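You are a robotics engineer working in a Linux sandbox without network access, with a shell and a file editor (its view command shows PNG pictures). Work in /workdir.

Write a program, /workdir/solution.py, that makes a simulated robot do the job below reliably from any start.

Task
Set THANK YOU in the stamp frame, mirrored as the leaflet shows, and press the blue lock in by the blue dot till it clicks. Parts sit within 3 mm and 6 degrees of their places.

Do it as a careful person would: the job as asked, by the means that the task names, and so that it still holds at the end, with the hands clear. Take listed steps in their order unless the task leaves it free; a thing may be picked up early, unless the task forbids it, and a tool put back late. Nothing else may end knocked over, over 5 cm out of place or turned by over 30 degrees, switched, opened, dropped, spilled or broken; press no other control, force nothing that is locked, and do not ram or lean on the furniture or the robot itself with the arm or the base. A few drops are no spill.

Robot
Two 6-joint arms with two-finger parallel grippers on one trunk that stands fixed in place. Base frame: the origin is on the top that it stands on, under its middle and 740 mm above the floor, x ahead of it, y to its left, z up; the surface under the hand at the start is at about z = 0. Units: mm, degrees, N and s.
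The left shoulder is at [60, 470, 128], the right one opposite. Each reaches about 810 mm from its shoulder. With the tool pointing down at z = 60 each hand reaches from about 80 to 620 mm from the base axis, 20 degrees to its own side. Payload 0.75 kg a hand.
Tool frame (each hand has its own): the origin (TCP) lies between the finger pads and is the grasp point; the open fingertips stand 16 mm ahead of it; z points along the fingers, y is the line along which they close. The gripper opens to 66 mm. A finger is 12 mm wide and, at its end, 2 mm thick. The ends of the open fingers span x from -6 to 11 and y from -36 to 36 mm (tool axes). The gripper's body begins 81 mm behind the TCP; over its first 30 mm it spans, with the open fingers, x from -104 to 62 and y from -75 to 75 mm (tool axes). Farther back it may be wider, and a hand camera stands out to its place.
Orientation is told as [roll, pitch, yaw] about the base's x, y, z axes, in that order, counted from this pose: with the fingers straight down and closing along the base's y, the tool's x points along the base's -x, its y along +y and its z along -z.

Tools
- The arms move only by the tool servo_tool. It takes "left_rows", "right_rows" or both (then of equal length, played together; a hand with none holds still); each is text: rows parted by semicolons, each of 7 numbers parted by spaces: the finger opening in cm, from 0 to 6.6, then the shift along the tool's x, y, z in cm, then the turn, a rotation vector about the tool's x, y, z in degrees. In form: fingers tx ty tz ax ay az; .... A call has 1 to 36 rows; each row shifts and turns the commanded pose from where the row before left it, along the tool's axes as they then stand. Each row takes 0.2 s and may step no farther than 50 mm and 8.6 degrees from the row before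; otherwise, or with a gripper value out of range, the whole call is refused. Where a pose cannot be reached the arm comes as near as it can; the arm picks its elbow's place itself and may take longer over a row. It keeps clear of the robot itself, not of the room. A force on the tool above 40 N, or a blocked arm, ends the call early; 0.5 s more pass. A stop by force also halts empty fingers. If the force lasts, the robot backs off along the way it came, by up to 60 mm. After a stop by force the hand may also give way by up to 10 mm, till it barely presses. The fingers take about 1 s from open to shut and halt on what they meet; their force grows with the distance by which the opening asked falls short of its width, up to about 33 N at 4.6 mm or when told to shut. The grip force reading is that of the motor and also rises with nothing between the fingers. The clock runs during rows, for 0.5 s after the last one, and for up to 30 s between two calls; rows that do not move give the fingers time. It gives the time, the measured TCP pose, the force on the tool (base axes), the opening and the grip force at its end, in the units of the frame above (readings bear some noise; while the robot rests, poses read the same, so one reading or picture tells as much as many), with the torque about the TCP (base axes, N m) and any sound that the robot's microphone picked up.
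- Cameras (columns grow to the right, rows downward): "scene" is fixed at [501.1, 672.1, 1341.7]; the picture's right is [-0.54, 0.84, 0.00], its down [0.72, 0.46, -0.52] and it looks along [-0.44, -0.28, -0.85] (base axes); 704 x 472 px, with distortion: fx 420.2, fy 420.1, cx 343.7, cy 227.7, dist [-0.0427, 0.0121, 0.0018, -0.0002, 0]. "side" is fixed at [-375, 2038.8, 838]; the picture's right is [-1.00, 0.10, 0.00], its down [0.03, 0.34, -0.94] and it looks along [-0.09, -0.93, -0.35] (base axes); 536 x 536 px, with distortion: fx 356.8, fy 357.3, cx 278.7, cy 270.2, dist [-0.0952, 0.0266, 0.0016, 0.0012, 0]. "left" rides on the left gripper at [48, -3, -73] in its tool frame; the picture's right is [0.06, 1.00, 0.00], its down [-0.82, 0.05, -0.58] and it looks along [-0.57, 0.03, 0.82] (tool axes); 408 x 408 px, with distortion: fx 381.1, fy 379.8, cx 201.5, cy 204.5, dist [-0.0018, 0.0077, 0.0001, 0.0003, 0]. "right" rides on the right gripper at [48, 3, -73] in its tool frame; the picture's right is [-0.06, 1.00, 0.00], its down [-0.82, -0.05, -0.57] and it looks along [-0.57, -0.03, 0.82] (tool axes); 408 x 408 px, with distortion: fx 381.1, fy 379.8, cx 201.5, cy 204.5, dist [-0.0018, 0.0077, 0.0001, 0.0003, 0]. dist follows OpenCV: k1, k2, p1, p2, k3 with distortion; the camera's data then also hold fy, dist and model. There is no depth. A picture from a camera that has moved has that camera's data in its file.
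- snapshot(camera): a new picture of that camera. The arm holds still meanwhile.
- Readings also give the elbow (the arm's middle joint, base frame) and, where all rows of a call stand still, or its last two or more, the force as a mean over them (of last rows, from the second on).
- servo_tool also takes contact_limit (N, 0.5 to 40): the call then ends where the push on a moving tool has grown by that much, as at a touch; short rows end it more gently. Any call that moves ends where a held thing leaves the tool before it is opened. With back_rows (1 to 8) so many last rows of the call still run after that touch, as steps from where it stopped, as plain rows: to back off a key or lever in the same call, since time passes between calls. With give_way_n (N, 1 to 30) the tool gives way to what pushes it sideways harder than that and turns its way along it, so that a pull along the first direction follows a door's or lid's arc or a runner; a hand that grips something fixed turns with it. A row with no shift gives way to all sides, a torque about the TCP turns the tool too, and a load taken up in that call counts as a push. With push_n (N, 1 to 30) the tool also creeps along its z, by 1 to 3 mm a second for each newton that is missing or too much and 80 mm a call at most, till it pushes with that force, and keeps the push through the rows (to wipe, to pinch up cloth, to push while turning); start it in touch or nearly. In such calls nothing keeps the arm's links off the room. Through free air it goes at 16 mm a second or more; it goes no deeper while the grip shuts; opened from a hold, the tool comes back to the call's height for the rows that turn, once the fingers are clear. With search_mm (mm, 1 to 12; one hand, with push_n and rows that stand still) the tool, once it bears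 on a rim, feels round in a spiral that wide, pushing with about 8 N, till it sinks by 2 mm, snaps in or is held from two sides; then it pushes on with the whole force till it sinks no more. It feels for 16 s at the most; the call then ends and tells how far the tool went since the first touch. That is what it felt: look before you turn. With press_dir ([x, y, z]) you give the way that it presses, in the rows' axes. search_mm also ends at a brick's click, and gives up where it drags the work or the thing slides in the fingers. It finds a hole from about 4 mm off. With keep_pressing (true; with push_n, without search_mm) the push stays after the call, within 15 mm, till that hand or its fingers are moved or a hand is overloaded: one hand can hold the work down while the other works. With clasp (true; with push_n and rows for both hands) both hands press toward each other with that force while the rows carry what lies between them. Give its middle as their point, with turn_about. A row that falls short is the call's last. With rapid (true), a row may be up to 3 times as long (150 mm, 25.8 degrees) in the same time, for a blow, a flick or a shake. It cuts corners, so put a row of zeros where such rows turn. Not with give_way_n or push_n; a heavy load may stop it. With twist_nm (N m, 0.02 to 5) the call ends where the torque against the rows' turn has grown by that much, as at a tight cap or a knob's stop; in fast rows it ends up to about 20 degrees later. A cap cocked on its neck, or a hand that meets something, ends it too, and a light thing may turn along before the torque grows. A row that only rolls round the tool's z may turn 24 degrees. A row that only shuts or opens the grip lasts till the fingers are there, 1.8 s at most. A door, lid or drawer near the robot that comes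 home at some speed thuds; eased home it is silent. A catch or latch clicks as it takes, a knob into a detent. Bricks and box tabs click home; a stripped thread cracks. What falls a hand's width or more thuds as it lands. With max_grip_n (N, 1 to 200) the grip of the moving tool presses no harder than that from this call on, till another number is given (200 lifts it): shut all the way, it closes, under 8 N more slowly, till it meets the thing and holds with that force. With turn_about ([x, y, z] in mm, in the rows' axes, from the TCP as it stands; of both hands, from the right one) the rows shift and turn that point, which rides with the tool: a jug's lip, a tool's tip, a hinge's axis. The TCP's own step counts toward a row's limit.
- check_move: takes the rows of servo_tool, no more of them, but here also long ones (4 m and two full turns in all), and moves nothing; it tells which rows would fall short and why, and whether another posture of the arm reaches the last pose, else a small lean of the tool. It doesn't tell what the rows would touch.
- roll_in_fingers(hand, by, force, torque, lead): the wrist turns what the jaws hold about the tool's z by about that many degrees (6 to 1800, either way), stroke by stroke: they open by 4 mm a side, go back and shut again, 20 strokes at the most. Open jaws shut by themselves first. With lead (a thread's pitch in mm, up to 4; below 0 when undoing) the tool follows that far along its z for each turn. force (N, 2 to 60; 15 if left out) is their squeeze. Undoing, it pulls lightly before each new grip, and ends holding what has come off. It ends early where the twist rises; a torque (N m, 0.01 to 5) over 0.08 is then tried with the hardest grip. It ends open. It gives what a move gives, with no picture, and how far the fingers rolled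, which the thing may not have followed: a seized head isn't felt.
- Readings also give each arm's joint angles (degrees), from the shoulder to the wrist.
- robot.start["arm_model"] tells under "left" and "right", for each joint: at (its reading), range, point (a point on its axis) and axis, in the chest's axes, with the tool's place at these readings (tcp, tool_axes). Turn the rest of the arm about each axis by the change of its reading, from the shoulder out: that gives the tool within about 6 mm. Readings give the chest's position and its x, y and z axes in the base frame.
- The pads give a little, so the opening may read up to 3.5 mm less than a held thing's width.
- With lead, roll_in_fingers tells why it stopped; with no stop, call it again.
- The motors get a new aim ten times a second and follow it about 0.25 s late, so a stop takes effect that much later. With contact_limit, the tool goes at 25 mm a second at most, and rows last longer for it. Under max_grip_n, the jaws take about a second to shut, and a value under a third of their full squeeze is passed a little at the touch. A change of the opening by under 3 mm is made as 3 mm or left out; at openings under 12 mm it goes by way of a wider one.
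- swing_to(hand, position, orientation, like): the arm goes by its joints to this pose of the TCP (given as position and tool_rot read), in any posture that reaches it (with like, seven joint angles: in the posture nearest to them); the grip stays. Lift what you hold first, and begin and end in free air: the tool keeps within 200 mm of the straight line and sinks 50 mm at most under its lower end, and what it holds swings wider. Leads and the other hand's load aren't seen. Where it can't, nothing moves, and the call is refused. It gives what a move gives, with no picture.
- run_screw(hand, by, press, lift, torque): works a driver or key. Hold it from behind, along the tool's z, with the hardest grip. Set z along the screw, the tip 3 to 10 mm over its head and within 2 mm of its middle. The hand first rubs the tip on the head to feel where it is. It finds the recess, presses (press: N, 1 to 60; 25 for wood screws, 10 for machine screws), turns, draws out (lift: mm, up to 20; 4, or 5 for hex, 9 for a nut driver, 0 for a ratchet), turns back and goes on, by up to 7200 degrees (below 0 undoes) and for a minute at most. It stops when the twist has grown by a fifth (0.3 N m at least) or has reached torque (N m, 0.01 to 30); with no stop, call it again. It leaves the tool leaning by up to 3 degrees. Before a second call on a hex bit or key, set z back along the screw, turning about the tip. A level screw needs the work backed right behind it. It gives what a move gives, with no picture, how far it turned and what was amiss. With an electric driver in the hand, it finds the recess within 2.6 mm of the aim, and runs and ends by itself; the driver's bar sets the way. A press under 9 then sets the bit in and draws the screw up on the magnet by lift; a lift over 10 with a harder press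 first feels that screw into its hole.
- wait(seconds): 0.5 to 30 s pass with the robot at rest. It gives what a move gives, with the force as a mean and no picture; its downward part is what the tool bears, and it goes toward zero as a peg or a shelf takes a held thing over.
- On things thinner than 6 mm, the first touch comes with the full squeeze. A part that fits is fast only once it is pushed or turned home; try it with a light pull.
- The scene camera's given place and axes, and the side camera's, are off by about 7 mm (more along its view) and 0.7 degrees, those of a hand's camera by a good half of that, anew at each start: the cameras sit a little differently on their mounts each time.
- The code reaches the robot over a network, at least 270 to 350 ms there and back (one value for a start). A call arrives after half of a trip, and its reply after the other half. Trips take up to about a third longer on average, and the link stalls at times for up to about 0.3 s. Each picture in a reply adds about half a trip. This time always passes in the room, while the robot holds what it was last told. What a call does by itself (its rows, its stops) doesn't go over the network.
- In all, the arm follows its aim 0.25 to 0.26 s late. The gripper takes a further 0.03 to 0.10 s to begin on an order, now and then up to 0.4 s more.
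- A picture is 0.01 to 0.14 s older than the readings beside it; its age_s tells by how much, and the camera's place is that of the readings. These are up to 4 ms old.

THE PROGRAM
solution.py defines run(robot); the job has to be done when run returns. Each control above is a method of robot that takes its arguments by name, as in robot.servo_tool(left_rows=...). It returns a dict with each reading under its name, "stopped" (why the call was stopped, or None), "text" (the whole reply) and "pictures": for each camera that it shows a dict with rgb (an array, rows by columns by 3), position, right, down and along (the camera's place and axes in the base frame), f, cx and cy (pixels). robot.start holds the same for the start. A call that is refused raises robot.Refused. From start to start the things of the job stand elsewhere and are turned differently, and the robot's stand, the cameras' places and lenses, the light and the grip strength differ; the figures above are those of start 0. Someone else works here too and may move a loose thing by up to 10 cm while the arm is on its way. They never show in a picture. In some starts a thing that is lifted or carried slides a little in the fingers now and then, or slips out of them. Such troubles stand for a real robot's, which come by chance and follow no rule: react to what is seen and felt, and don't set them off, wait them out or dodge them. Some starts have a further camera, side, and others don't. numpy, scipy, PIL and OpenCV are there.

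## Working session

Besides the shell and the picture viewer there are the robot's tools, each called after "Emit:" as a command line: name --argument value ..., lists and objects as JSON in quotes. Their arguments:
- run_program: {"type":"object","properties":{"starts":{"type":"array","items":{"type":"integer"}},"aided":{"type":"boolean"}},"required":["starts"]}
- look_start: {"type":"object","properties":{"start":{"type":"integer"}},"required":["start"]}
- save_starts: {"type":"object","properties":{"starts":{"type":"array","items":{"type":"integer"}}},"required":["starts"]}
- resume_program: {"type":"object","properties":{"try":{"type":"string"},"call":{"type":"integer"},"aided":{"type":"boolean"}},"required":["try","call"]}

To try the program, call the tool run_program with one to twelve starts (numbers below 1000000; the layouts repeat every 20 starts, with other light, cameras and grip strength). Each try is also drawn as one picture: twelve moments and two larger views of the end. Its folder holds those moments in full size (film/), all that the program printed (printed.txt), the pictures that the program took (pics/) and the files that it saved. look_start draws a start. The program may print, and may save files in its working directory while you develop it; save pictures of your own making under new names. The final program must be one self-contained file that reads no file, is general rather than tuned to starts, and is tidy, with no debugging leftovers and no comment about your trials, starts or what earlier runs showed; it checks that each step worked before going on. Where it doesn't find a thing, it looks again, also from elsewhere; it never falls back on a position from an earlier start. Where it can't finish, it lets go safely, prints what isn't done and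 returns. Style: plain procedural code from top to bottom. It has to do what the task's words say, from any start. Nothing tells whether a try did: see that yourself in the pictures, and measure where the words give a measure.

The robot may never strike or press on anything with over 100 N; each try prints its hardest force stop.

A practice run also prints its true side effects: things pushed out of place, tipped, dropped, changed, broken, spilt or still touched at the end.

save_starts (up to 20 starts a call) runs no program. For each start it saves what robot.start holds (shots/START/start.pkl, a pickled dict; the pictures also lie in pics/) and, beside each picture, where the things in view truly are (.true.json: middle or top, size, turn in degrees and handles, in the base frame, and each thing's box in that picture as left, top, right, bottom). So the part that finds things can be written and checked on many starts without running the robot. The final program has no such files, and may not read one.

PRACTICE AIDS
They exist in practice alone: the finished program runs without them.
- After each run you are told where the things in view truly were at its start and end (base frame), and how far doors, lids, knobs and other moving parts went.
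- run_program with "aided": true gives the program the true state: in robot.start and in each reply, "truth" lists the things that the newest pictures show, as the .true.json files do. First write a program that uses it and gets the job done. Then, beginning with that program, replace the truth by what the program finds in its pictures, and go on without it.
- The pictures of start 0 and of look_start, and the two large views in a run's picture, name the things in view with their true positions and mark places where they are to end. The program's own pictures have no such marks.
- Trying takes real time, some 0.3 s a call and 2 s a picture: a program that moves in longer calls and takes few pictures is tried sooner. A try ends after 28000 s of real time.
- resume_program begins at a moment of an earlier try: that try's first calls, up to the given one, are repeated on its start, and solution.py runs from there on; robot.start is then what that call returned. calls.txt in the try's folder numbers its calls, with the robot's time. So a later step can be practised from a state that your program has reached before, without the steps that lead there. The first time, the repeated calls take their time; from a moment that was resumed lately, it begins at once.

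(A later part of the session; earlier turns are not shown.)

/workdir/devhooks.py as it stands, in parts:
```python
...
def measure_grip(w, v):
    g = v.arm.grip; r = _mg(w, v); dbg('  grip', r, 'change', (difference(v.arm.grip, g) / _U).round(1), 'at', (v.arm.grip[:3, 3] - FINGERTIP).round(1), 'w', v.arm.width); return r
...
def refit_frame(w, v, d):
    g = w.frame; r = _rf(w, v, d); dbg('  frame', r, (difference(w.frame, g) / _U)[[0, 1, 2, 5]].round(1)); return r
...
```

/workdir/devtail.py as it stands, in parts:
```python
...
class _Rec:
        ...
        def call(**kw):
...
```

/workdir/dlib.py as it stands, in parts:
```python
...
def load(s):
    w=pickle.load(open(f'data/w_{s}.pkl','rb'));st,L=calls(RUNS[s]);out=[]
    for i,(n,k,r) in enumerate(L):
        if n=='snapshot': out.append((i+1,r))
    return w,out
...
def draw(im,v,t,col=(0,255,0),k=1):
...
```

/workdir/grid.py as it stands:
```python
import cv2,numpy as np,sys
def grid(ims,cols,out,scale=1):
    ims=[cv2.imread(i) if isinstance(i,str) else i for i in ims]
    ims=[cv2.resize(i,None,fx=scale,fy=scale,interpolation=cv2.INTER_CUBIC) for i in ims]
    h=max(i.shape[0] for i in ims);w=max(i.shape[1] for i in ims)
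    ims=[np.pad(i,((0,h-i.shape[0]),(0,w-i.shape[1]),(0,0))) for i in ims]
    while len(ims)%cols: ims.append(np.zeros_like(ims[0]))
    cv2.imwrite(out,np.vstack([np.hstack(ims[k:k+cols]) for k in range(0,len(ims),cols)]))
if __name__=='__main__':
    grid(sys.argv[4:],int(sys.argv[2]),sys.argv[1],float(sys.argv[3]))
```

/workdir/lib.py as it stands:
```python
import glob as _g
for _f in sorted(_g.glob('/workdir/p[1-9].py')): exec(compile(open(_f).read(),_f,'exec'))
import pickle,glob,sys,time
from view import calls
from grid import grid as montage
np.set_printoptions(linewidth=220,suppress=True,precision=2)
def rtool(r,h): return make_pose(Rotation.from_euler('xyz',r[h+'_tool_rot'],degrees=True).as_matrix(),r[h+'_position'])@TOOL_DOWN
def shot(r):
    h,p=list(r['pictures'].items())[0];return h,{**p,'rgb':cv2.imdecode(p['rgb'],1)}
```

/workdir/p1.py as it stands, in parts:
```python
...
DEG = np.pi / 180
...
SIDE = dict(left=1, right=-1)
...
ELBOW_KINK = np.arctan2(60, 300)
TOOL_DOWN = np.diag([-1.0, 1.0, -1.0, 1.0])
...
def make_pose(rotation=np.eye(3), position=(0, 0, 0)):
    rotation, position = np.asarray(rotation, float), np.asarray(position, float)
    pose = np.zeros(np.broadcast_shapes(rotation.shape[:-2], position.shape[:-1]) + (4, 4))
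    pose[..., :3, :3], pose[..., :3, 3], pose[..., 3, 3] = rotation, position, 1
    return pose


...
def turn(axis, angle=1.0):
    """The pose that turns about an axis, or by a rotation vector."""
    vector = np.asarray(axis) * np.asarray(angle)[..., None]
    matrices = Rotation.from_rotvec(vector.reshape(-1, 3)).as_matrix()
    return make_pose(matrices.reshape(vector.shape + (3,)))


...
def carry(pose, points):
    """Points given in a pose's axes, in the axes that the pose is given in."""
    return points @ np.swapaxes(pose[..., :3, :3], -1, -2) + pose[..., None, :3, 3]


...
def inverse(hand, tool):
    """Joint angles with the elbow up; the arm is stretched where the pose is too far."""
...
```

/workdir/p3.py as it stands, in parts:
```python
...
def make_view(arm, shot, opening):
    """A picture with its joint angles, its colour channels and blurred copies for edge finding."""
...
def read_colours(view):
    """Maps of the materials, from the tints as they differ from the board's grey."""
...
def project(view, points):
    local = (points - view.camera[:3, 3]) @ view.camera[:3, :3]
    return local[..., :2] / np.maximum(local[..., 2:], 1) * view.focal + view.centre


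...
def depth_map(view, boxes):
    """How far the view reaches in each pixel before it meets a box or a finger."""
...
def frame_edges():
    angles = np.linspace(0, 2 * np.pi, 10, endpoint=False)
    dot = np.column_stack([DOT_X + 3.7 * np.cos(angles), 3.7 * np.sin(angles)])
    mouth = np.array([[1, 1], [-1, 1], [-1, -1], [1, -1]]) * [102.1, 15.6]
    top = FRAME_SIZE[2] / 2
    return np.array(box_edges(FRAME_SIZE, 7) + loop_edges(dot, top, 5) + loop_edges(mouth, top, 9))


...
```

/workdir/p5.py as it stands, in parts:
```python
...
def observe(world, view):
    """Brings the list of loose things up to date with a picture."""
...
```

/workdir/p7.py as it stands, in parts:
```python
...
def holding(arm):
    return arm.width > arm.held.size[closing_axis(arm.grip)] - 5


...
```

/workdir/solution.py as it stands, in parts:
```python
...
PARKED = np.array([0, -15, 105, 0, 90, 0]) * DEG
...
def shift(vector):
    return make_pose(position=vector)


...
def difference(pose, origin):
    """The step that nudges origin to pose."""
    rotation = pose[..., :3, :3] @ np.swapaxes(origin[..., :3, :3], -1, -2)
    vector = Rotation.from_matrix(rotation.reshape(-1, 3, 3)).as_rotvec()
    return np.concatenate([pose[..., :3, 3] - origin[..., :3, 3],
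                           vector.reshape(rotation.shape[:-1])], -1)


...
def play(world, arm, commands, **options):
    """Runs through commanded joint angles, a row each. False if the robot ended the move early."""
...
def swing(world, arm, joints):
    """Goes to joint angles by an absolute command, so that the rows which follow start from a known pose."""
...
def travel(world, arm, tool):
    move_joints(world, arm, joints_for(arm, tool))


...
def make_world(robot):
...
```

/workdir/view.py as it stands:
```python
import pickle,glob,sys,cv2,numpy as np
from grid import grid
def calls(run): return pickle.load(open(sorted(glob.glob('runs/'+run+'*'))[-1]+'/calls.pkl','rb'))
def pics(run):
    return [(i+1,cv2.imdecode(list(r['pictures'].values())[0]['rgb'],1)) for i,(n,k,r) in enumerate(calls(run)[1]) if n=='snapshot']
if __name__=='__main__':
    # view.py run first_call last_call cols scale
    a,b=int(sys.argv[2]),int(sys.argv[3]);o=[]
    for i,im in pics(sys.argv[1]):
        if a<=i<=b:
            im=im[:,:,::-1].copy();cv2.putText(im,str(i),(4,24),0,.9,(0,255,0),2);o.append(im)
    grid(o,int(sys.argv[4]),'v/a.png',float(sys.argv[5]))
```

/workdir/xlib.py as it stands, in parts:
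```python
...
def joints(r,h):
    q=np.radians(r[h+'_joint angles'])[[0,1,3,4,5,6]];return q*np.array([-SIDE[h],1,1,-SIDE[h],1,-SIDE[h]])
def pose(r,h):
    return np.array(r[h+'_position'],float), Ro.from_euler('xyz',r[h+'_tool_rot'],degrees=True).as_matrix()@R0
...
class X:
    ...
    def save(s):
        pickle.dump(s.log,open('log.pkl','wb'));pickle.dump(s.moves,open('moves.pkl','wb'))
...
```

Emit:
run_program --starts '[40]' --aided true

```text
start 40: the program ran to its end; ended at 336 s after 163 calls; force stops 0; side effects: none; picture: runs/011_start40/film.png
truly, at the start (base frame, mm): letter u block middle [494.0, 59.0, 29.0], turned -6.0 degrees; letter o block middle [428.0, -172.0, 29.0], turned -119.0 degrees; letter y block middle [361.0, -197.0, 29.0], turned -13.0 degrees; spacer block middle [445.0, 99.0, 26.0], turned 57.0 degrees; letter k block middle [191.0, -207.0, 17.0], turned -16.0 degrees; letter n block middle [346.0, 259.0, 29.0], turned 82.0 degrees; letter a block middle [409.0, 53.0, 29.0], turned -164.0 degrees; letter h block middle [435.0, 145.0, 29.0], turned -82.0 degrees; letter t block middle [485.0, -15.0, 29.0], turned 173.0 degrees; type lock middle [421.0, -30.0, 20.0], turned 109.0 degrees; letter l block middle [360.0, -120.0, 29.0], turned -82.0 degrees; letter e block middle [360.0, 180.0, 29.0], turned -82.0 degrees; stamp frame middle [280.0, 30.0, 25.0], turned -90.0 degrees; type board middle [355.0, 30.0, 10.0], turned -90.0 degrees; letter w block middle [435.0, -85.0, 29.0], turned -86.0 degrees; yellow tea towel middle [363.0, -392.0, 8.0], its own corners [[211.0, -347.0, 1.0], [213.0, -478.0, 1.0], [258.0, -437.0, 6.0], [424.0, -284.0, 1.0]], 35% lying open
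truly, at the end (base frame, mm): letter u block middle [520.0, 58.0, 17.0], turned 0.0 degrees; letter o block middle [440.0, -174.0, 29.0], turned -118.0 degrees; letter y block middle [373.0, -200.0, 29.0], turned -12.0 degrees; letter k block middle [191.0, -207.0, 17.0], turned -16.0 degrees; letter n block middle [350.0, 255.0, 29.0], turned 83.0 degrees; letter a block middle [417.0, 50.0, 29.0], turned -163.0 degrees; letter h block middle [296.0, -45.0, 41.0], turned -84.0 degrees; letter t block middle [298.0, -65.0, 41.0], turned -85.0 degrees; type lock middle [430.0, -32.0, 20.0], turned 112.0 degrees; yellow tea towel middle [363.0, -392.0, 8.0], its own corners [[211.0, -347.0, 1.0], [213.0, -478.0, 1.0], [258.0, -437.0, 6.0], [424.0, -284.0, 1.0]], 35% lying open; letter e block middle [366.0, 177.0, 29.0], turned -81.0 degrees; orange t-shirt middle [131.0, 728.0, 32.0], its own corners (two of the hem, then the upper outer ends) [[136.0, 649.0, 1.0], [127.0, 721.0, 1.0], [229.0, 777.0, 1.0], [54.0, 673.0, 1.0]], the middle of its top edge [153.0, 812.0, 5.0], 20% lying open; letter l block middle [371.0, -123.0, 29.0], turned -81.0 degrees; letter w block middle [445.0, -87.0, 29.0], turned -85.0 degrees
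Not set: ['T', 'H', 'A', 'N', 'K', 'spacer', 'Y', 'O', 'U', 'lock']
calls 163 pics 61 cpu 51
```

```bash
cd /workdir && grep -n "" runs/011_start40/dbg.txt | sed -n '32,150p' | cut -d: -f2- | cut -c1-260
```

```text
[59]   travel left [-18. -22. 120. -30.  95. -61.] err [-0.1  0.   0.4  0.2 -0.1  0.2] tcp [216. 314. 217.]
[61]   travel left [-10.  -4. 103. -32.  88. -70.] err [-0.3  0.4  0.5  0.3 -0.2 -0. ] tcp [352. 311. 214.]
[63]   travel left [ -7.  12.  82. -33.  82. -86.] err [0.  0.4 0.6 0.4 0.1 0.3] tcp [479. 311. 213.]
[64] SURVEY O[ 423.5 -171.1   27.8] ln0 s0.76; K[ 188.3 -207.2   16.4] ln0 s0.78; Y[ 355.2 -196.1   27.5] ln0 s0.59; L[ 358.8 -119.7   28.3] ln0 s0.54; T[483.3 -12.9  28.8] ln0 s0.71; lock[418.6 -28.7  19.7] ln0 s0.71; W[433.7 -83.6  28.7] ln0 s0.69; U[491.2  
[64] WORK T 0 T[483.3 -12.9  28.8] ln0 s0.71 t=146
[64]   grasp T[483.3 -12.9  28.8] ln0 s0.71 right ax1 tilt 22 c0.4 d0.3 s4.1 off [-4.  4.]
[65]   travel left [  0. -15. 105.   0.  90.   0.] err [-0.2  0.3  0.4 -0.   0.  -0.1] tcp [339. 469. 230.]
[66]   travel right [  55.   52.   39.  -20.   79. -116.] err [-0.2  0.2  0.8 -0.  -0.4 -0.2] tcp [465. -14.  69.]
[67]   grasp T[480.8 -13.4  30.7] ln0 s0.66 right ax1 tilt 23 c-0.7 d0.3 s4.1 off [-4.  4.]
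[68]     glide  [483. -14.  36.] miss [ -3.4  -6.4 -18.8  -2.    1.3   0.3] F [-14. -17.   2.]
[69]     glide  [483. -14.  36.] miss [ -2.8  -3.  -13.7  -0.9   1.2  -0.4] F [ 6.  7. -7.]
[70]     glide  [483. -14.  36.] miss [-1.2 -1.8 -6.6 -0.6  0.4 -0.2] F [ 6.  8. -7.]
[71]     glide  [483. -14.  36.] miss [ 0.8  1.2  1.5  0.2 -0.2  0.1] F [21. 28.  0.]
[72]   fingers 0 -> 26.9
[73]     glide  [483. -13.  93.] miss [-0.9 -0.9 -4.8 -0.4  0.3  0. ] F [-18. -24.  -5.]
[74]   grip True change [ 0.1 -0.   1.7  0.   0.7  0. ] at [-5.1 -0.   6.8] w 26.9
[75]   travel right [ 57.  14.  99.  16.  50. 138.] err [ 0.1  0.  -0.1 -0.3 -0.1 -0.1] tcp [282. -58. 100.]
[76]   grip True change [ 0.3 -0.1 -0.6  0.   0.2  0. ] at [-4.8 -0.1  6.3] w 26.9
[77]     glide  [278. -53.  66.] miss [-0.6 -1.1 -2.2 -0.3 -0.4  0.3] F [1. 2. 6.]
[78]     glide  [278. -53.  66.] miss [0.5 1.9 1.8 0.  0.1 0.1] F [ -9. -11.   0.]
[79]     glide  [278. -53.  66.] miss [ 0.2  0.5  4.6  0.3  0.1 -0.2] F [ 8. 14. -3.]
[80]     glide  [278. -53.  66.] miss [ 0.9 -1.3 -1.4 -0.2 -0.1  0.1] F [1. 0. 6.]
[81]   grip True change [ 0. -0. -0.  0.  0. -0.] at [-4.7 -0.1  6.2] w 26.9
[81]   frame True [-0.8 -2.8 -0.  -0.1]
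[81]   line_up (array([-8.2,  1.5, 16.9,  0. , -0.2,  0.2]), 8.2)
[82]     glide  [277. -55.  66.] miss [ 0.1  0.1  2.4  0.2 -0.2  0. ] F [10. 13. -1.]
[83]     glide  [277. -55.  66.] miss [-1.2  0.  -0.2  0.   0.3  0.3] F [-3. -3.  3.]
[84]     glide  [277. -55.  66.] miss [ 0.5 -0.4 -1.5 -0.2 -0.1  0.3] F [2. 2. 5.]
[85]     glide  [277. -55.  66.] miss [ 0.2 -1.2 -1.8 -0.3  0.1 -0. ] F [ 8. 12. -4.]
[86]   grip True change [-0.  -0.   0.1  0.  -0.   0. ] at [-4.8 -0.1  6.3] w 26.9
[86]   frame True [-0.1  0.3 -0.2 -0.2]
[86]   line_up (array([-6.1,  0.6, 17.1, -0.1, -0.3,  0.2]), 6.1)
[87]     glide touch [277. -55.  46.] miss [ 1.2  0.5  2.7  0.2 -0.2 -0.1] F [ 0. -1. 10.]
[88]     glide touch [277. -65.  46.] miss [ 0.9  1.7  2.8  0.3 -0.3 -0.1] F [ 7. 13. -3.]
[89]   grip True change [ 0.1 -0.  -0.2  0.  -0.1  0. ] at [-4.7 -0.1  6. ] w 26.9
[89]   frame True [ 0.9 -0.7  0.3  0.1]
[89]   line_up (array([ 0.2,  0.3,  1.3,  0.2,  0.2, -0.2]), -0.2)
[89]   INSERT True
[90]   fingers 41 -> 41.0
[91]     glide  [278. -73.  72.] miss [ 1.2  1.1  1.4  0.1  0.2 -0.2] F [  0.   1. -10.]
[92]   LINE T[ 1.1 -0.6  2.   0.2  0.2  0.1]
[92] WORK H 0 H[431.6 146.5  28.4] ln0 s0.48 t=201
[92]   grasp H[431.6 146.5  28.4] ln0 s0.48 left ax1 tilt 0 c0.0 d0.1 s4.0 off [0. 4.]
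[93]   travel right [  0. -15. 105.   0.  90.   0.] err [ 0.3 -0.1 -0.7 -0.  -0.   0.4] tcp [ 343. -469.  237.]
[94]   travel left [ -42.   30.   74.    2.   75. -136.] err [ 0.   0.8  0.4  0.2 -0.2 -0.1] tcp [433. 145.  78.]
[95]   grasp H[431.3 146.7  29.6] ln0 s0.36 left ax1 tilt 0 c-1.0 d0.1 s4.0 off [0. 4.]
[96]     glide  [431. 147.  51.] miss [ -4.    1.9 -13.3   0.7   1.4   0.1] F [ 3. -4.  5.]
[97]   grasp H[431.3 146.7  29.5] ln0 s0.49 left ax1 tilt 0 c-1.0 d0.1 s4.0 off [0. 4.]
[98]     glide  [431. 147.  33.] miss [-0.2  0.5 -1.2  0.   0.1 -0.3] F [ 4. -4.  6.]
[99]   fingers 0 -> 26.9
[100]     glide  [431. 147.  89.] miss [ -0.7   2.  -10.4   1.1   0.9  -0.2] F [ -1.   1. -10.]
[101]   grip True change [-0.3 -0.   1.4  0.1  0.3 -0.2] at [ 0.3 -0.   4.2] w 26.9
[102]   travel left [ -68.   44.   45.    2.   89. -155.] err [ 0.1 -0.5  1.1  0.2 -0.5 -0.1] tcp [277. -40. 102.]
[103]   grip True change [ 0.4  0.  -1.8  0.   0.5 -0.1] at [ 0.7 -0.   2.4] w 26.9
[104]   travel left [-68.  45.  44.   2.  88.  25.] err [ 0.1  0.3 -0.1  0.1 -0.1 -0.2] tcp [277. -50. 100.]
[105]   grip True change [ 0.1  0.1 -0.6 -0.1 -0.2 -0.1] at [0.8 0.1 1.8] w 26.9
[106]   travel left [ -68.   45.   45.    3.   89. -154.] err [-0.   0.7  1.   0.1 -0.4  0.3] tcp [275. -40.  90.]
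[107]   grip True change [-0.1 -0.1  0.3  0.   0.   0. ] at [ 0.8 -0.   2.1] w 26.9
[108]     glide  [278. -38.  61.] miss [-0.2  0.2  1.7 -0.1 -0.   0.2] F [  7. -17.   4.]
[109]     glide  [278. -38.  61.] miss [ 0.4  0.5 -3.5 -0.2 -0.   0.2] F [ 2. -8.  6.]
[110]     glide  [278. -38.  61.] miss [ 0.   1.7 -3.8  0.2  0.  -0. ] F [-10.  24.  -4.]
[111]     glide  [278. -38.  61.] miss [ 0.3  0.6 -2.1  0.5  0.2 -0.1] F [-10.  28.  -5.]
[112]   grip True change [ 0.1  0.  -0.8 -0.1 -2.3 -0. ] at [ 0.9 -0.   1.4] w 26.9
[112]   frame True [0.2 0.4 0.6 0.2]
[112]   line_up (array([-6.5, -0.2, 16.6, -0.3,  2.8, -0.3]), 8.1)
[113]     glide  [278. -38.  61.] miss [-1.6  3.3 -6.8  1.1  0.3 -0.1] F [ 12. -30.   0.]
[114]     glide  [278. -38.  61.] miss [-0.4  1.3 -2.7  0.5  0.2 -0.1] F [ 0. -2. -7.]
[115]     glide  [278. -38.  61.] miss [ 0.3  0.8 -1.   0.2  0.1  0.2] F [ 3. -8. -5.]
[116]     glide  [278. -38.  61.] miss [ 0.8 -1.8  2.6 -0.7 -0.2 -0. ] F [ 12. -30.   1.]
[117]   grip True change [ 0.2 -0.  -0.4  0.1  0.1  0. ] at [ 1.1 -0.   1. ] w 26.9
[117]   frame True [-0.5 -1.2 -0.1 -0.5]
[117]   line_up (array([-6.5,  2.7, 21.6,  0.3, -0.9,  0.4]), 6.8)
[118]     glide  [277. -39.  60.] miss [ 1.8  0.2  2.3 -0.2 -0.1  0.2] F [-6. 15. -0.]
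[119]     glide  [277. -39.  60.] miss [ 1.   0.2  0.1  0.1 -0.1 -0. ] F [ 0. -1.  4.]
[120]     glide  [277. -39.  60.] miss [-1.6  0.6 -1.5  0.3  0.2 -0.1] F [ 12. -29.   2.]
[121]     glide  [277. -39.  60.] miss [ 0.9  0.4  1.4 -0.1  0.1 -0. ] F [ 0. -4. -5.]
[122]   grip True change [-0.1 -0.   0.7  0.   1.   0.1] at [ 0.9 -0.   1.7] w 26.9
[122]   frame True [-0.4  0.3 -0.  -0. ]
[122]   line_up (array([-7.2,  0.6, 19. , -0. , -1. ,  0.1]), 7.8)
[123]     glide touch [277. -38.  41.] miss [ 0.3 -0.2  3.3 -0.2 -0.2  0. ] F [ 2. -3.  9.]
[124]     glide touch [277. -49.  41.] miss [0.9 3.4 3.6 0.3 0.1 0.1] F [-12.  35.   4.]
[125]   grip True change [ 10.3  -0.2 -10.4  -0.1  15.8   0. ] at [11.3 -0.2 -8.8] w 26.9
[125]   frame True [0.6 0.  0.2 0.1]
[125]   line_up (array([ 10.1,   0.5,  12.6,  -0.2, -15.6,  -0.1]), -9.4)
[126]     glide touch [277. -38.  33.] miss [-1.2  3.6 10.4 -2.1 -1.1  0.1] F [  8. -18.  14.]
[127]   grip True change [10.  -0.5  5.8 -0.1  1.3  0.1] at [21.3 -0.6 -3. ] w 26.9
[127]   frame True [-1.4  2.4  0.2  0.1]
[127]   line_up (array([11.4,  0.4,  0.6,  0.9, -3.4, -0. ]), -8.4)
[127]   INSERT True
[128]   fingers 41 -> 40.3
[129]     glide  [277. -39.  72.] miss [ -5.   11.9 -11.4   0.8   0.5   0.1] F [-1.  4.  0.]
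[130]   LINE H[11.4  0.4  0.6  0.9 -3.4 -0. ]
[131]     glide  [272. -30.  72.] miss [-0.2  3.6 -3.5 -0.2 -0.4 -0. ] F [ 3. -6. -6.]
[131] WORK T 1 None t=268
[131] SEARCH T
[132]   travel left [ -61.   31.   56.  -26.   69. -119.] err [-0.2  0.6 -0.8  0.4  0.7 -0.3] tcp [274. -79. 203.]
[133] WORK T 2 None t=271
[134]   travel left [ -60.   29.   73.  -30.   57. -110.] err [-0.3  0.3 -0.5  0.4  0.2 -0.4] tcp [272. -65. 131.]
[136]   travel left [ -60.   29.   77.  -31.   54. -108.] err [-0.2  0.5 -0.1  0.1  0.1  0. ] tcp [270. -58. 112.]
[138]   travel left [ -60.   29.   77.  -31.   54. -108.] err [-0.1  0.4  0.1 -0.   0.2  0.1] tcp [270. -57. 112.]
[139] EXAMINED unread[277.3 -51.3  56. ] ln18 s0.40 -> unread[276.5 -45.2  41.5] ln0 s0.40
[139]   grasp unread[276.5 -45.2  41.5] ln0 s0.40 left ax0 tilt 45 c0.7 dinf s9.5 off [-4.  6.]
[140]   travel left [-88.  39.  70.  49.  74.  80.] err [-0.  -0.5  0.4 -0.4  0.1 -0.2] tcp [225. -56.  92.]
[141]   grasp unread[277.  -45.6  39.7] ln0 s0.45 left ax0 tilt 45 c0.1 dinf s9.5 off [-8.  4.]
[142]     glide  [264. -45.  64.] miss [-0.2 -0.9  2.2 -0.3 -0.2  0.3] F [-1. -4.  5.]
[143]   grasp unread[277.  -45.6  39.7] ln0 s0.45 left ax0 tilt 45 c0.1 dinf s9.5 off [-8.  4.]
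[144]     glide  [280. -46.  48.] miss [-6.2 -6.  13.3 -1.5 -0.5 -0.9] F [-5. -4. 12.]
[145]     glide  [280. -46.  48.] miss [-5.5 -6.5 13.  -1.4 -0.7 -1.2] F [-8.  5. 15.]
[146]     glide  [280. -46.  48.] miss [-5.6 -5.8 13.  -1.4 -0.6 -0.9] F [-10.  15.  18.]
[147]     glide  [280. -46.  48.] miss [-5.6 -5.4 12.9 -1.3 -0.6 -0.7] F [-10.   9.  23.]
[148]   fingers 0 -> 33.4
[149]     glide  [274. -51. 108.] miss [13.8  9.9 -7.   0.5  1.6  2.2] F [-1.  2. -9.]
[151]   fingers 41 -> 40.1
[152]   LINE 
[152] WORK T 3 None t=308
[153]   travel left [-76.  39.  62.  38.  77.  94.] err [ 1.1  1.4  0.3 -0.3 -0.2  0.2] tcp [319. -26.  92.]
[154] EXAMINED unread[309.5 -23.1  26. ] ln0 s0.51 -> None
[154] WORK T 4 None t=311
[155]   travel left [-73.  48.  49.  42.  57. 108.] err [ 1.   1.6  0.3 -0.7  0.2  0.1] tcp [ 369. -113.   88.]
```

View /workdir/runs/011_start40/film.png

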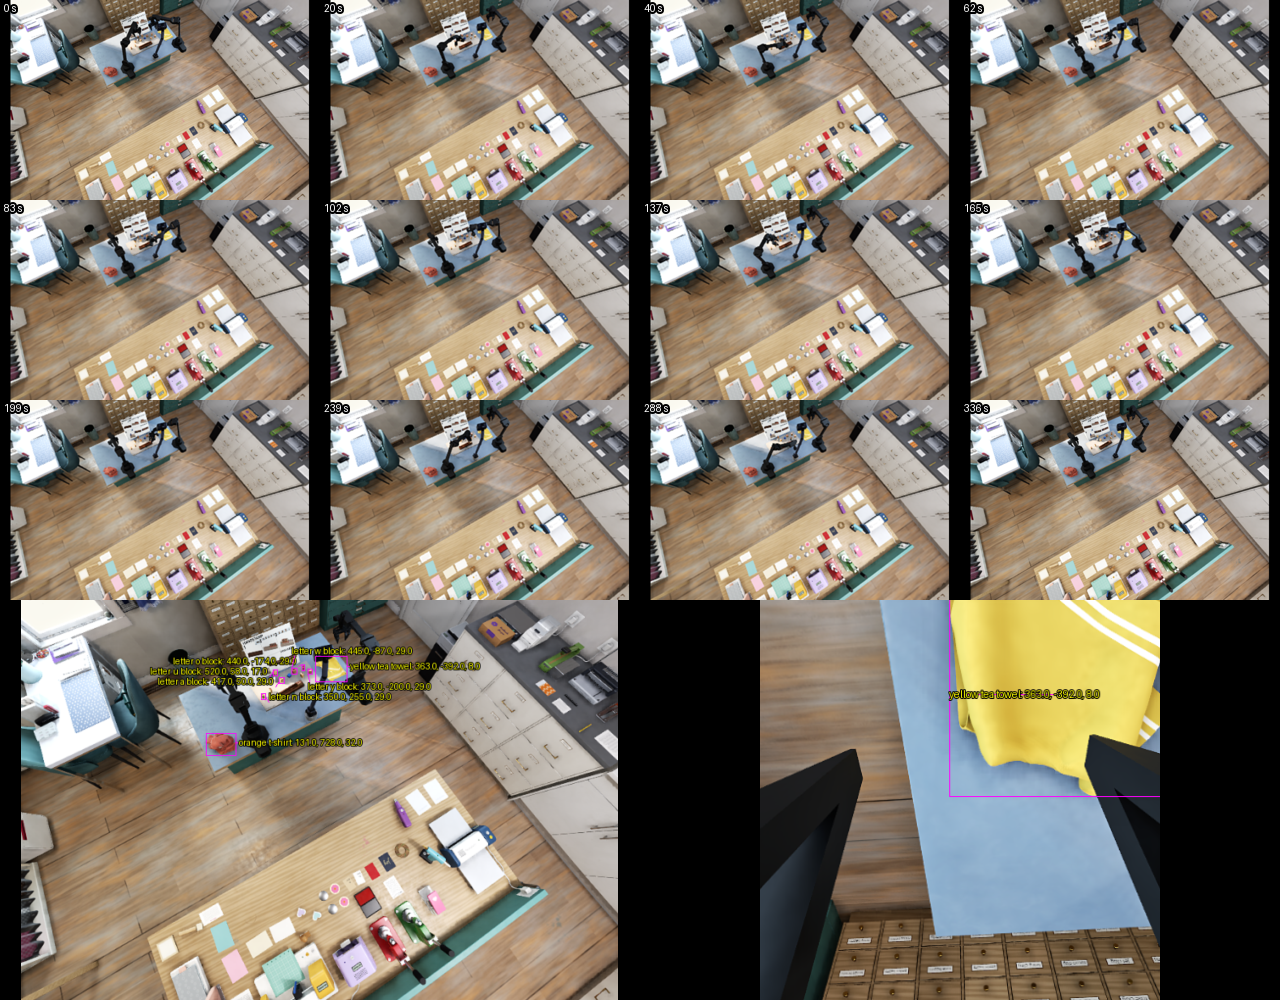

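```bash
cd /workdir && cat > rep.py <<'E'
# rep.py RUN call... : re-run perception on logged pictures from the saved states and draw the result
from dlib import *
def state(run,i):
    d=sorted(glob.glob('runs/'+run+'*'))[-1]
    if d not in CACHE: CACHE[d]=pickle.load(open(d+'/states.pkl','rb')),calls(run)[1]
    S,L=CACHE[d];w=pickle.loads(S[i-1]);r=L[i-1][2];h,p=shot(r);arm=w.arms[h=='right'];v=make_view(arm,p,arm.width);read_colours(v);v.rgb=p['rgb'];return w,v,r
CACHE={}
def picture(w,v,i,k=1):
    im=cv2.resize(v.rgb[...,::-1],None,fx=k,fy=k,interpolation=cv2.INTER_CUBIC)
    for t in w.things:
        if (t.pose[:3,3]-v.camera[:3,3])@v.camera[:3,2]>30:
            draw(im,v,t,dict(unread=(0,0,255),spacer=(255,0,255)).get(t.name,(0,255,0)),k);cv2.putText(im,'%.2f'%t.score,tuple((project(v,t.pose[:3,3])*k).astype(int).tolist()),0,.45,(255,255,255),1)
    if v.arm.held is not None: draw(im,v,SimpleNamespace(name=v.arm.held.name,size=v.arm.held.size,pose=v.tool@v.arm.grip),(255,255,0),k)
    e=frame_edges()[:,0];e=carry(w.frame,e[e[:,2]>12]);e=e[(e-v.camera[:3,3])@v.camera[:3,2]>30]
    for p in project(v,e)*k: cv2.circle(im,(int(p[0]*16),int(p[1]*16)),16,(0,255,255),-1,cv2.LINE_AA,4)
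    cv2.putText(im,str(i),(4,24),0,.9,(0,255,0),2);return im
def rerun(w,v):
    arm=v.arm
    if arm.held is not None and holding(arm): measure_grip(w,v)
    observe(w,v)
    if arm.held is not None: refit_frame(w,v,depth_map(v,[(t.pose,t.size) for t in w.things]+[(v.tool@arm.grip,arm.held.size)]))
if __name__=='__main__':
    o=[];ids=[]
    for a in sys.argv[2:]:
        if '-' in a: lo,hi=map(int,a.split('-'));ids+=[i+1 for i,l in enumerate(calls(sys.argv[1])[1]) if l[0]=='snapshot' and lo<=i+1<=hi]
        else: ids.append(int(a))
    for i in ids:
        w,v,r=state(sys.argv[1],i);rerun(w,v);o.append(picture(w,v,i))
    montage(o,4,'v/a.png',1)
E
python rep.py 011 67 74 81 89 92 95 97 101 112 122 125 130
```

```text
(no output)
```

View /workdir/v/a.png

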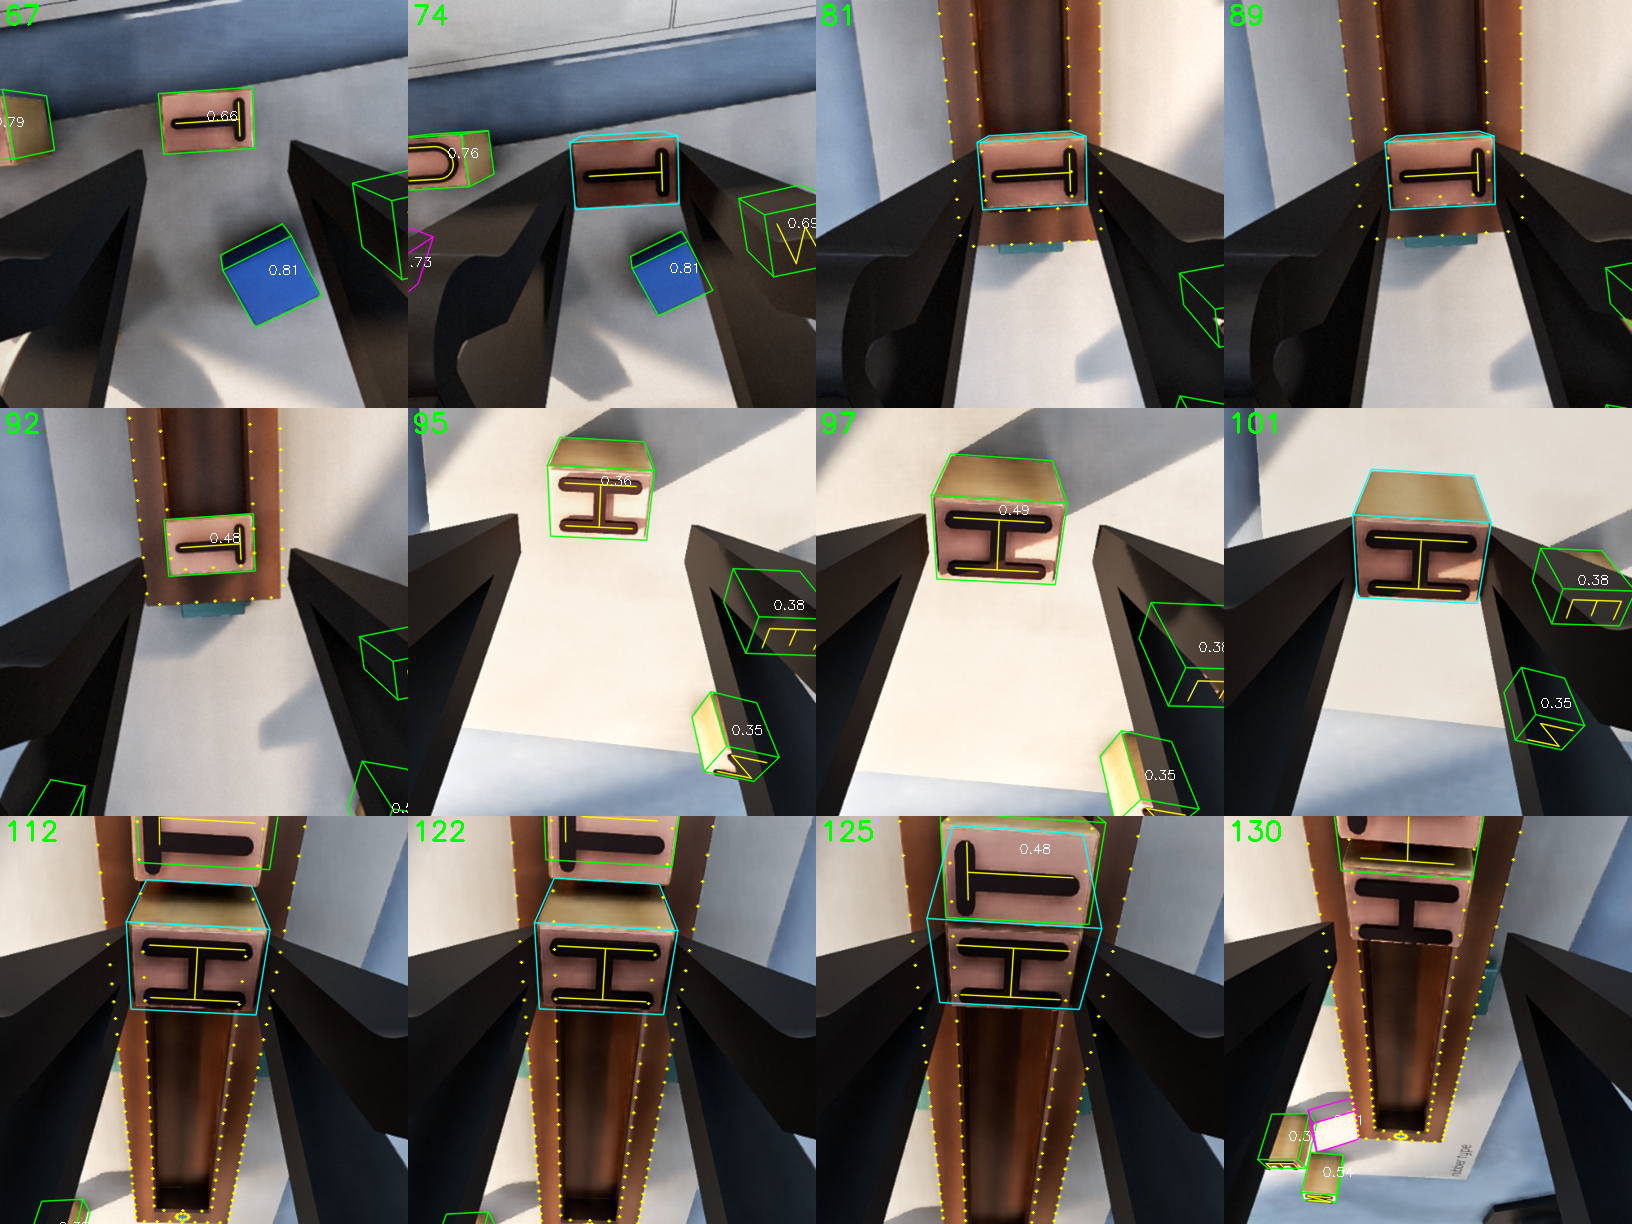

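```bash
cd /workdir && cat > fric.py <<'E'
from lib import *
def series(run):
    st,L=calls(run);cmd={h:None for h in SIDE};out=[]
    for i,(n,k,r) in enumerate(L):
        if isinstance(r,str): continue
        if n=='swing_to':
            h=k['hand'];cmd[h]=make_pose(Rotation.from_euler('xyz',k['orientation'],degrees=True).as_matrix(),k['position'])@TOOL_DOWN
            out.append((i+1,h,inverse(h,cmd[h])[None],inverse(h,rtool(r,h)),'swing',r))
        elif n=='servo_tool':
            h='left' if 'left_rows' in k else 'right'
            if cmd[h] is None: continue
            P=[]
            for row in k[h+'_rows'].split(';'):
                v=np.array(row.split(),float);cmd[h]=cmd[h]@make_pose(turn(v[4:]*DEG)[:3,:3],v[1:4]*10);P.append(cmd[h])
            if r['stopped'] or 'out of reach' in r['text']: cmd[h]=None;continue
            out.append((i+1,h,inverse(h,np.array(P)),inverse(h,rtool(r,h)),'rows',r))
    return out
def grav(j):
    _,lift,el,tw,be,_=j.T;up,fo=np.sin(lift+ELBOW_KINK),np.sin(lift+el);to=np.cos(lift+el)*np.cos(tw)*np.sin(be)+fo*np.cos(be)
    return up,fo,to
if __name__=='__main__':
    import matplotlib;
E
python -c "import matplotlib" 2>&1; sed -i '$d' fric.py; sed -i '$d' fric.py; cat > t5.py <<'E'
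from fric import *
runs=[r[5:] for r in sorted(glob.glob('runs/009*')+glob.glob('runs/010*')+glob.glob('runs/011*'))]
half=np.array([.25,1.2,.75,.35,.4,.35])*DEG
for run in runs:
    D=[]
    for hand in SIDE:
        q=None
        for i,h,C,j,kind,r in series(run):
            if h!=hand or (run[:3]=='011' and i>122): continue
            if q is None: q=C[0].copy()
            for c in C: q=np.clip(q,c-half*1.5,c+half*1.5)
            s=(q-C[-1])/half/1.5
            if kind=='rows': D.append(np.r_[s,np.degrees(j-C[-1]),grav(j),hand=='left'])
    D=np.array(D);o=run[4:]
    for k in (0,1,2,4):
        m=np.abs(D[:,k])>.95;d=D[m];A=np.c_[np.ones(len(d)),d[:,k]]
        if k==1: g=.6*d[:,12]+.36*d[:,13]+.1*d[:,14]-.7;A=np.c_[A,g,g*d[:,k]]
        if k==2: g=.9*d[:,13]+.25*d[:,14]-.8;A=np.c_[A,g,g*d[:,k]]
        if k==4: g=d[:,14];A=np.c_[A,g]
        x=np.linalg.lstsq(A,d[:,6+k],rcond=None)[0];o+=f' | j{k} {x} sd {np.std(d[:,6+k]-A@x):.2f}'
    print(o)
for i,h,C,j,kind,r in series('011'):
    if 66<=i<=122: print(i,h[0],len(C),np.degrees(j).round(1),'lag',np.degrees(j-C[-1]))
E
python t5.py
```

```text
Traceback (most recent call last):
  File "<string>", line 1, in <module>
    import matplotlib
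ModuleNotFoundError: No module named 'matplotlib'
start1 | j0 [-0.05  0.15] sd 0.09 | j1 [1.32 1.18 1.72 0.78] sd 0.12 | j2 [ 0.44  0.46 -0.91 -0.23] sd 0.18 | j4 [-0.09  0.17  0.43] sd 0.20
start22 | j0 [0.05 0.16] sd 0.12 | j1 [1.21 1.12 1.54 1.07] sd 0.16 | j2 [0.43 0.5  0.19 0.66] sd 0.28 | j4 [-0.04  0.27  0.16] sd 0.18
start24 | j0 [0.02 0.17] sd 0.11 | j1 [1.31 1.16 1.43 1.14] sd 0.19 | j2 [ 0.42  0.57 -0.43 -1.02] sd 0.30 | j4 [-0.05  0.26  0.11] sd 0.20
start26 | j0 [0.01 0.17] sd 0.11 | j1 [1.26 1.21 1.44 0.98] sd 0.13 | j2 [0.49 0.48 1.14 0.2 ] sd 0.24 | j4 [-0.13  0.28 -0.07] sd 0.18
start27 | j0 [-0.02  0.17] sd 0.12 | j1 [1.42 1.05 2.4  0.31] sd 0.25 | j2 [ 0.24  0.43 -0.54 -0.69] sd 0.43 | j4 [-0.02  0.27  0.3 ] sd 0.26
start31 | j0 [0.   0.18] sd 0.09 | j1 [1.35 1.2  1.96 0.8 ] sd 0.18 | j2 [ 0.22  0.45  0.04 -0.11] sd 0.38 | j4 [0.1  0.25 0.22] sd 0.26
start34 | j0 [-0.03  0.18] sd 0.14 | j1 [1.31 1.11 1.61 0.9 ] sd 0.15 | j2 [ 0.18  0.65  1.69 -0.8 ] sd 0.22 | j4 [ 0.03  0.26 -0.03] sd 0.21
start35 | j0 [0.01 0.14] sd 0.15 | j1 [1.29 1.07 1.73 0.93] sd 0.21 | j2 [ 0.43  0.51 -0.26 -0.91] sd 0.37 | j4 [-0.02  0.19  0.19] sd 0.26
start36 | j0 [-0.05  0.14] sd 0.09 | j1 [1.35 1.13 1.58 1.06] sd 0.20 | j2 [ 0.29  0.53  0.66 -1.2 ] sd 0.27 | j4 [-0.05  0.16  0.19] sd 0.19
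start37 | j0 [-0.05  0.12] sd 0.17 | j1 [1.38 1.13 1.71 0.86] sd 0.27 | j2 [ 0.23  0.44  0.46 -0.12] sd 0.36 | j4 [0.03 0.18 0.17] sd 0.28
start39 | j0 [-0.02  0.15] sd 0.11 | j1 [1.37 1.17 1.79 1.29] sd 0.13 | j2 [0.38 0.57 0.26 0.12] sd 0.21 | j4 [-0.04  0.2   0.23] sd 0.18
start40 | j0 [-0.03  0.18] sd 0.13 | j1 [1.35 1.15 1.64 0.91] sd 0.22 | j2 [0.31 0.33 1.41 1.55] sd 0.27 | j4 [-0.08  0.13  0.31] sd 0.24
66 r 24 [  54.9   52.3   39.6  -20.4   79.  -116.4] lag [-0.29 -0.01  1.13  0.23 -0.04  0.08]
68 r 5 [  53.7   55.2   41.6  -20.6   75.2 -116.9] lag [0.13 0.14 1.1  0.24 0.02 0.07]
69 r 4 [  53.7   55.3   40.4  -20.1   75.5 -116.3] lag [-0.16  2.53  1.29  0.08 -0.43  0.  ]
70 r 3 [  53.8   54.8   40.2  -20.5   75.5 -116.4] lag [-0.18  2.62  1.56  0.26 -0.48  0.34]
71 r 2 [  53.8   54.5   39.2  -20.5   75.6 -116.8] lag [-0.19  2.63  0.95  0.29 -0.4   0.16]
72 r 1 [  53.8   54.5   39.   -20.5   76.  -116.8] lag [-0.17  2.63  0.76  0.3  -0.01  0.11]
73 r 7 [  53.8   55.9   26.6  -19.8   86.9 -120.7] lag [-0.15 -0.06  1.88 -0.04 -0.68  0.3 ]
75 r 36 [ 56.7  13.9  99.3  15.4  50.  138.2] lag [-0.08  2.23  0.13 -0.25 -0.06 -0.2 ]
77 r 5 [ 57.   15.8 101.2  15.9  46.7 137.1] lag [-0.02 -0.08  0.46 -0.49 -0.25  0.18]
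78 r 2 [ 56.8  16.  100.1  16.3  47.6 137.3] lag [ 0.17  0.11  0.88 -0.34 -0.1  -0.06]
79 r 3 [ 56.7  15.4 100.5  16.5  47.5 137.4] lag [ 0.1   2.19  0.02 -0.18  0.3   0.08]
80 r 3 [ 56.7  15.9 100.9  16.2  46.9 137.1] lag [-0.15 -0.03  0.29  0.12  0.04  0.05]
82 r 3 [ 56.8  15.1 101.4  16.1  46.9 137.4] lag [-0.09  2.02  0.2  -0.36  0.13  0.01]
83 r 2 [ 56.7  15.4 101.4  16.7  47.  136.8] lag [-0.06 -0.02  0.21  0.12  0.33 -0.42]
84 r 2 [ 56.7  15.6 101.4  16.3  46.8 136.9] lag [-0.16  0.45  0.2   0.17  0.18 -0.44]
85 r 2 [ 56.7  15.5 101.4  16.2  47.  137.3] lag [-0.2   2.13  0.23  0.05  0.35 -0.29]
87 r 8 [ 56.8  16.8 103.   17.   43.6 136.4] lag [-0.2  -0.25  0.01 -0.24  0.28 -0.01]
88 r 6 [ 56.1  15.6 104.9  17.5  43.  135.2] lag [ 0.2   1.94 -0.1  -0.21  0.19  0.08]
90 r 1 [ 56.   15.6 104.9  17.7  43.2 135. ] lag [ 0.09  1.89 -0.06 -0.07  0.44 -0.12]
91 r 4 [ 55.1  12.4 104.3  17.   47.1 135.7] lag [-0.    2.23  0.59  0.3   0.11 -0.16]
93 r 14 [  0.3 -15.1 104.3  -0.   90.    0.4] lag [ 0.27  1.79 -0.37  0.21  0.01  0.16]
94 l 14 [ -42.1   30.5   74.7    2.7   74.5 -136.4] lag [0.19 0.59 0.79 0.03 0.09 0.19]
96 l 3 [ -42.    32.1   77.     2.    71.2 -137. ] lag [-0.09  0.57 -0.13 -0.06  0.17  0.42]
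98 l 2 [ -42.1   32.2   78.     2.4   68.7 -136.5] lag [ 0.1   0.62 -0.18 -0.31  0.14  0.03]
99 l 1 [ -42.1   32.2   78.     2.4   68.6 -136.4] lag [ 0.09  0.67 -0.16 -0.31  0.07  0.12]
100 l 6 [ -42.    30.1   72.2    2.6   77.9 -136.3] lag [ 0.11  2.84  0.67 -0.08 -0.24  0.25]
102 l 8 [ -68.    43.9   46.2    2.7   89.  -154.7] lag [ 0.23  0.09  1.65  0.12 -0.69  0.22]
104 l 25 [-68.1  45.3  44.1   2.2  88.3  25.1] lag [ 0.16  0.82  0.42  0.06 -0.06 -0.24]
106 l 25 [ -68.1   45.2   46.2    2.8   89.  -154.2] lag [-0.02  2.6   0.87 -0.08 -0.63  0.62]
108 l 3 [ -68.1   45.1   48.9    2.7   85.3 -154.6] lag [-0.15  1.63 -0.2   0.08  0.28  0.22]
109 l 2 [ -68.    45.1   49.9    2.6   84.2 -154.5] lag [-0.09  0.13  0.91  0.05 -0.73 -0.22]
110 l 2 [ -68.    45.2   49.8    2.7   84.6 -154.3] lag [ 0.1   0.08  1.56  0.08 -0.85 -0.12]
111 l 2 [ -68.    45.9   48.2    2.6   85.9 -154.3] lag [0.16 0.69 0.62 0.08 0.01 0.2 ]
113 l 4 [ -67.7   43.1   54.3    2.    81.  -154.1] lag [-0.24  2.88  0.37  0.28 -0.26 -0.19]
114 l 2 [ -67.6   43.    53.7    1.8   81.1 -154. ] lag [-0.2   3.04  0.82  0.23 -0.04 -0.1 ]
115 l 2 [ -67.6   42.8   53.6    1.8   81.  -154.2] lag [-0.14  2.98  0.79  0.22  0.04 -0.  ]
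116 l 2 [ -67.6   42.4   53.8    1.7   80.3 -154. ] lag [ 0.05  2.58  0.77  0.16 -0.54 -0.09]
118 l 3 [ -67.7   42.9   53.     1.9   81.3 -153.9] lag [ 0.27  0.33  0.61 -0.21 -0.05 -0.12]
119 l 2 [ -67.8   43.1   53.     2.    81.3 -153.8] lag [ 0.26  0.5  -0.04  0.01 -0.16 -0.08]
120 l 2 [ -68.    43.    53.5    1.8   81.2 -153.8] lag [ 0.16  2.7   0.27  0.15 -0.19  0.01]
121 l 2 [ -67.7   42.9   53.1    1.7   81.4 -153.7] lag [-0.06  2.66  0.48 -0.17  0.04  0.21]
```

```bash
cd /workdir
cat > e12.py <<'E'

def band(j):
    _, lift, el, tw, be, _ = j
    up, fo = np.sin(lift + ELBOW_KINK), np.sin(lift + el); to = np.cos(lift + el) * np.cos(tw) * np.sin(be) + fo * np.cos(be)
    g = .6 * up + .36 * fo + .1 * to - .7
    return np.array([0, 1.32 + 1.7 * g, .55, 0, -.05, 0]) * DEG, np.array([.2, 1.14 + .95 * g, .7, .3, .35, .3]) * DEG

def run(robot):
    world = make_world(robot); rng = np.random.default_rng(int(robot.start['left_position'][0] * 10)); R = []
    swing(world, world.arms[1], PARKED)
    for ai, p, yaw in [(0, (280, -30, 130), -90), (0, (400, 170, 130), -40), (1, (280, -20, 130), 90)]:
        arm = world.arms[ai]; home = shift(p) @ turn(Z, yaw * DEG) @ TOOL_DOWN
        travel(world, arm, home)
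        for rep in range(8):
            for strat in rng.permutation(6):
                here = arm.reading
                big = rep % 4 == 3
                d = rng.normal(0, 1.8, 3) + (0.5 * (home[:3, 3] - here[:3, 3])) * [1, 1, 0 if big else .2] + big * Z * (20 if here[2, 3] < 130 else -20)
                goal = shift(here[:3, 3] + d - home[:3, 3]) @ home; g = inverse(arm.hand, goal); c, h = band(g); j0 = arm.joints; lag0 = j0 - arm.command
                sense = np.clip((g - j0) / (0.08 * DEG), -1, 1)
                if strat < 3:
                    lag = np.abs(sense) * (c - np.sign(sense) * h * (0.85, 0.85, 0.6)[strat]) + (1 - np.abs(sense)) * lag0
                    n1, n2 = [(1, 2), (5, 6), (5, 6)][strat]
                    C = np.vstack([np.linspace(arm.command, j0 - lag, n1 + 1)[1:], (j0 - lag) + (g - j0) * (0.5 - 0.5 * np.cos(np.linspace(0, np.pi, n2 + 1)[1:]))[:, None]])
                else:
                    n, per, amp = [(13, 4, 1.5), (25, 4, 1.4), (24, 2, 2.2)][strat - 3]
                    k = np.arange(1, n + 1); wave = (np.cos(2 * np.pi * k / per) * (1 - k / n * 0.75) * amp)[:, None] * h
                    C = np.vstack([np.linspace(arm.command, g - c, 4)[1:], g - c + wave, g - c])
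                play(world, arm, C)
                R.append(np.r_[ai, p[0], strat, big, difference(arm.reading @ shift(25 * Z), goal @ shift(25 * Z))[:3], np.degrees(arm.joints - g), np.degrees(g - j0), np.degrees(arm.joints - arm.command - c)])
    np.save('R.npy', np.array(R))
E
cat p[1-9].py e12.py devtail.py > solution.py
```

```text
(no output)
```

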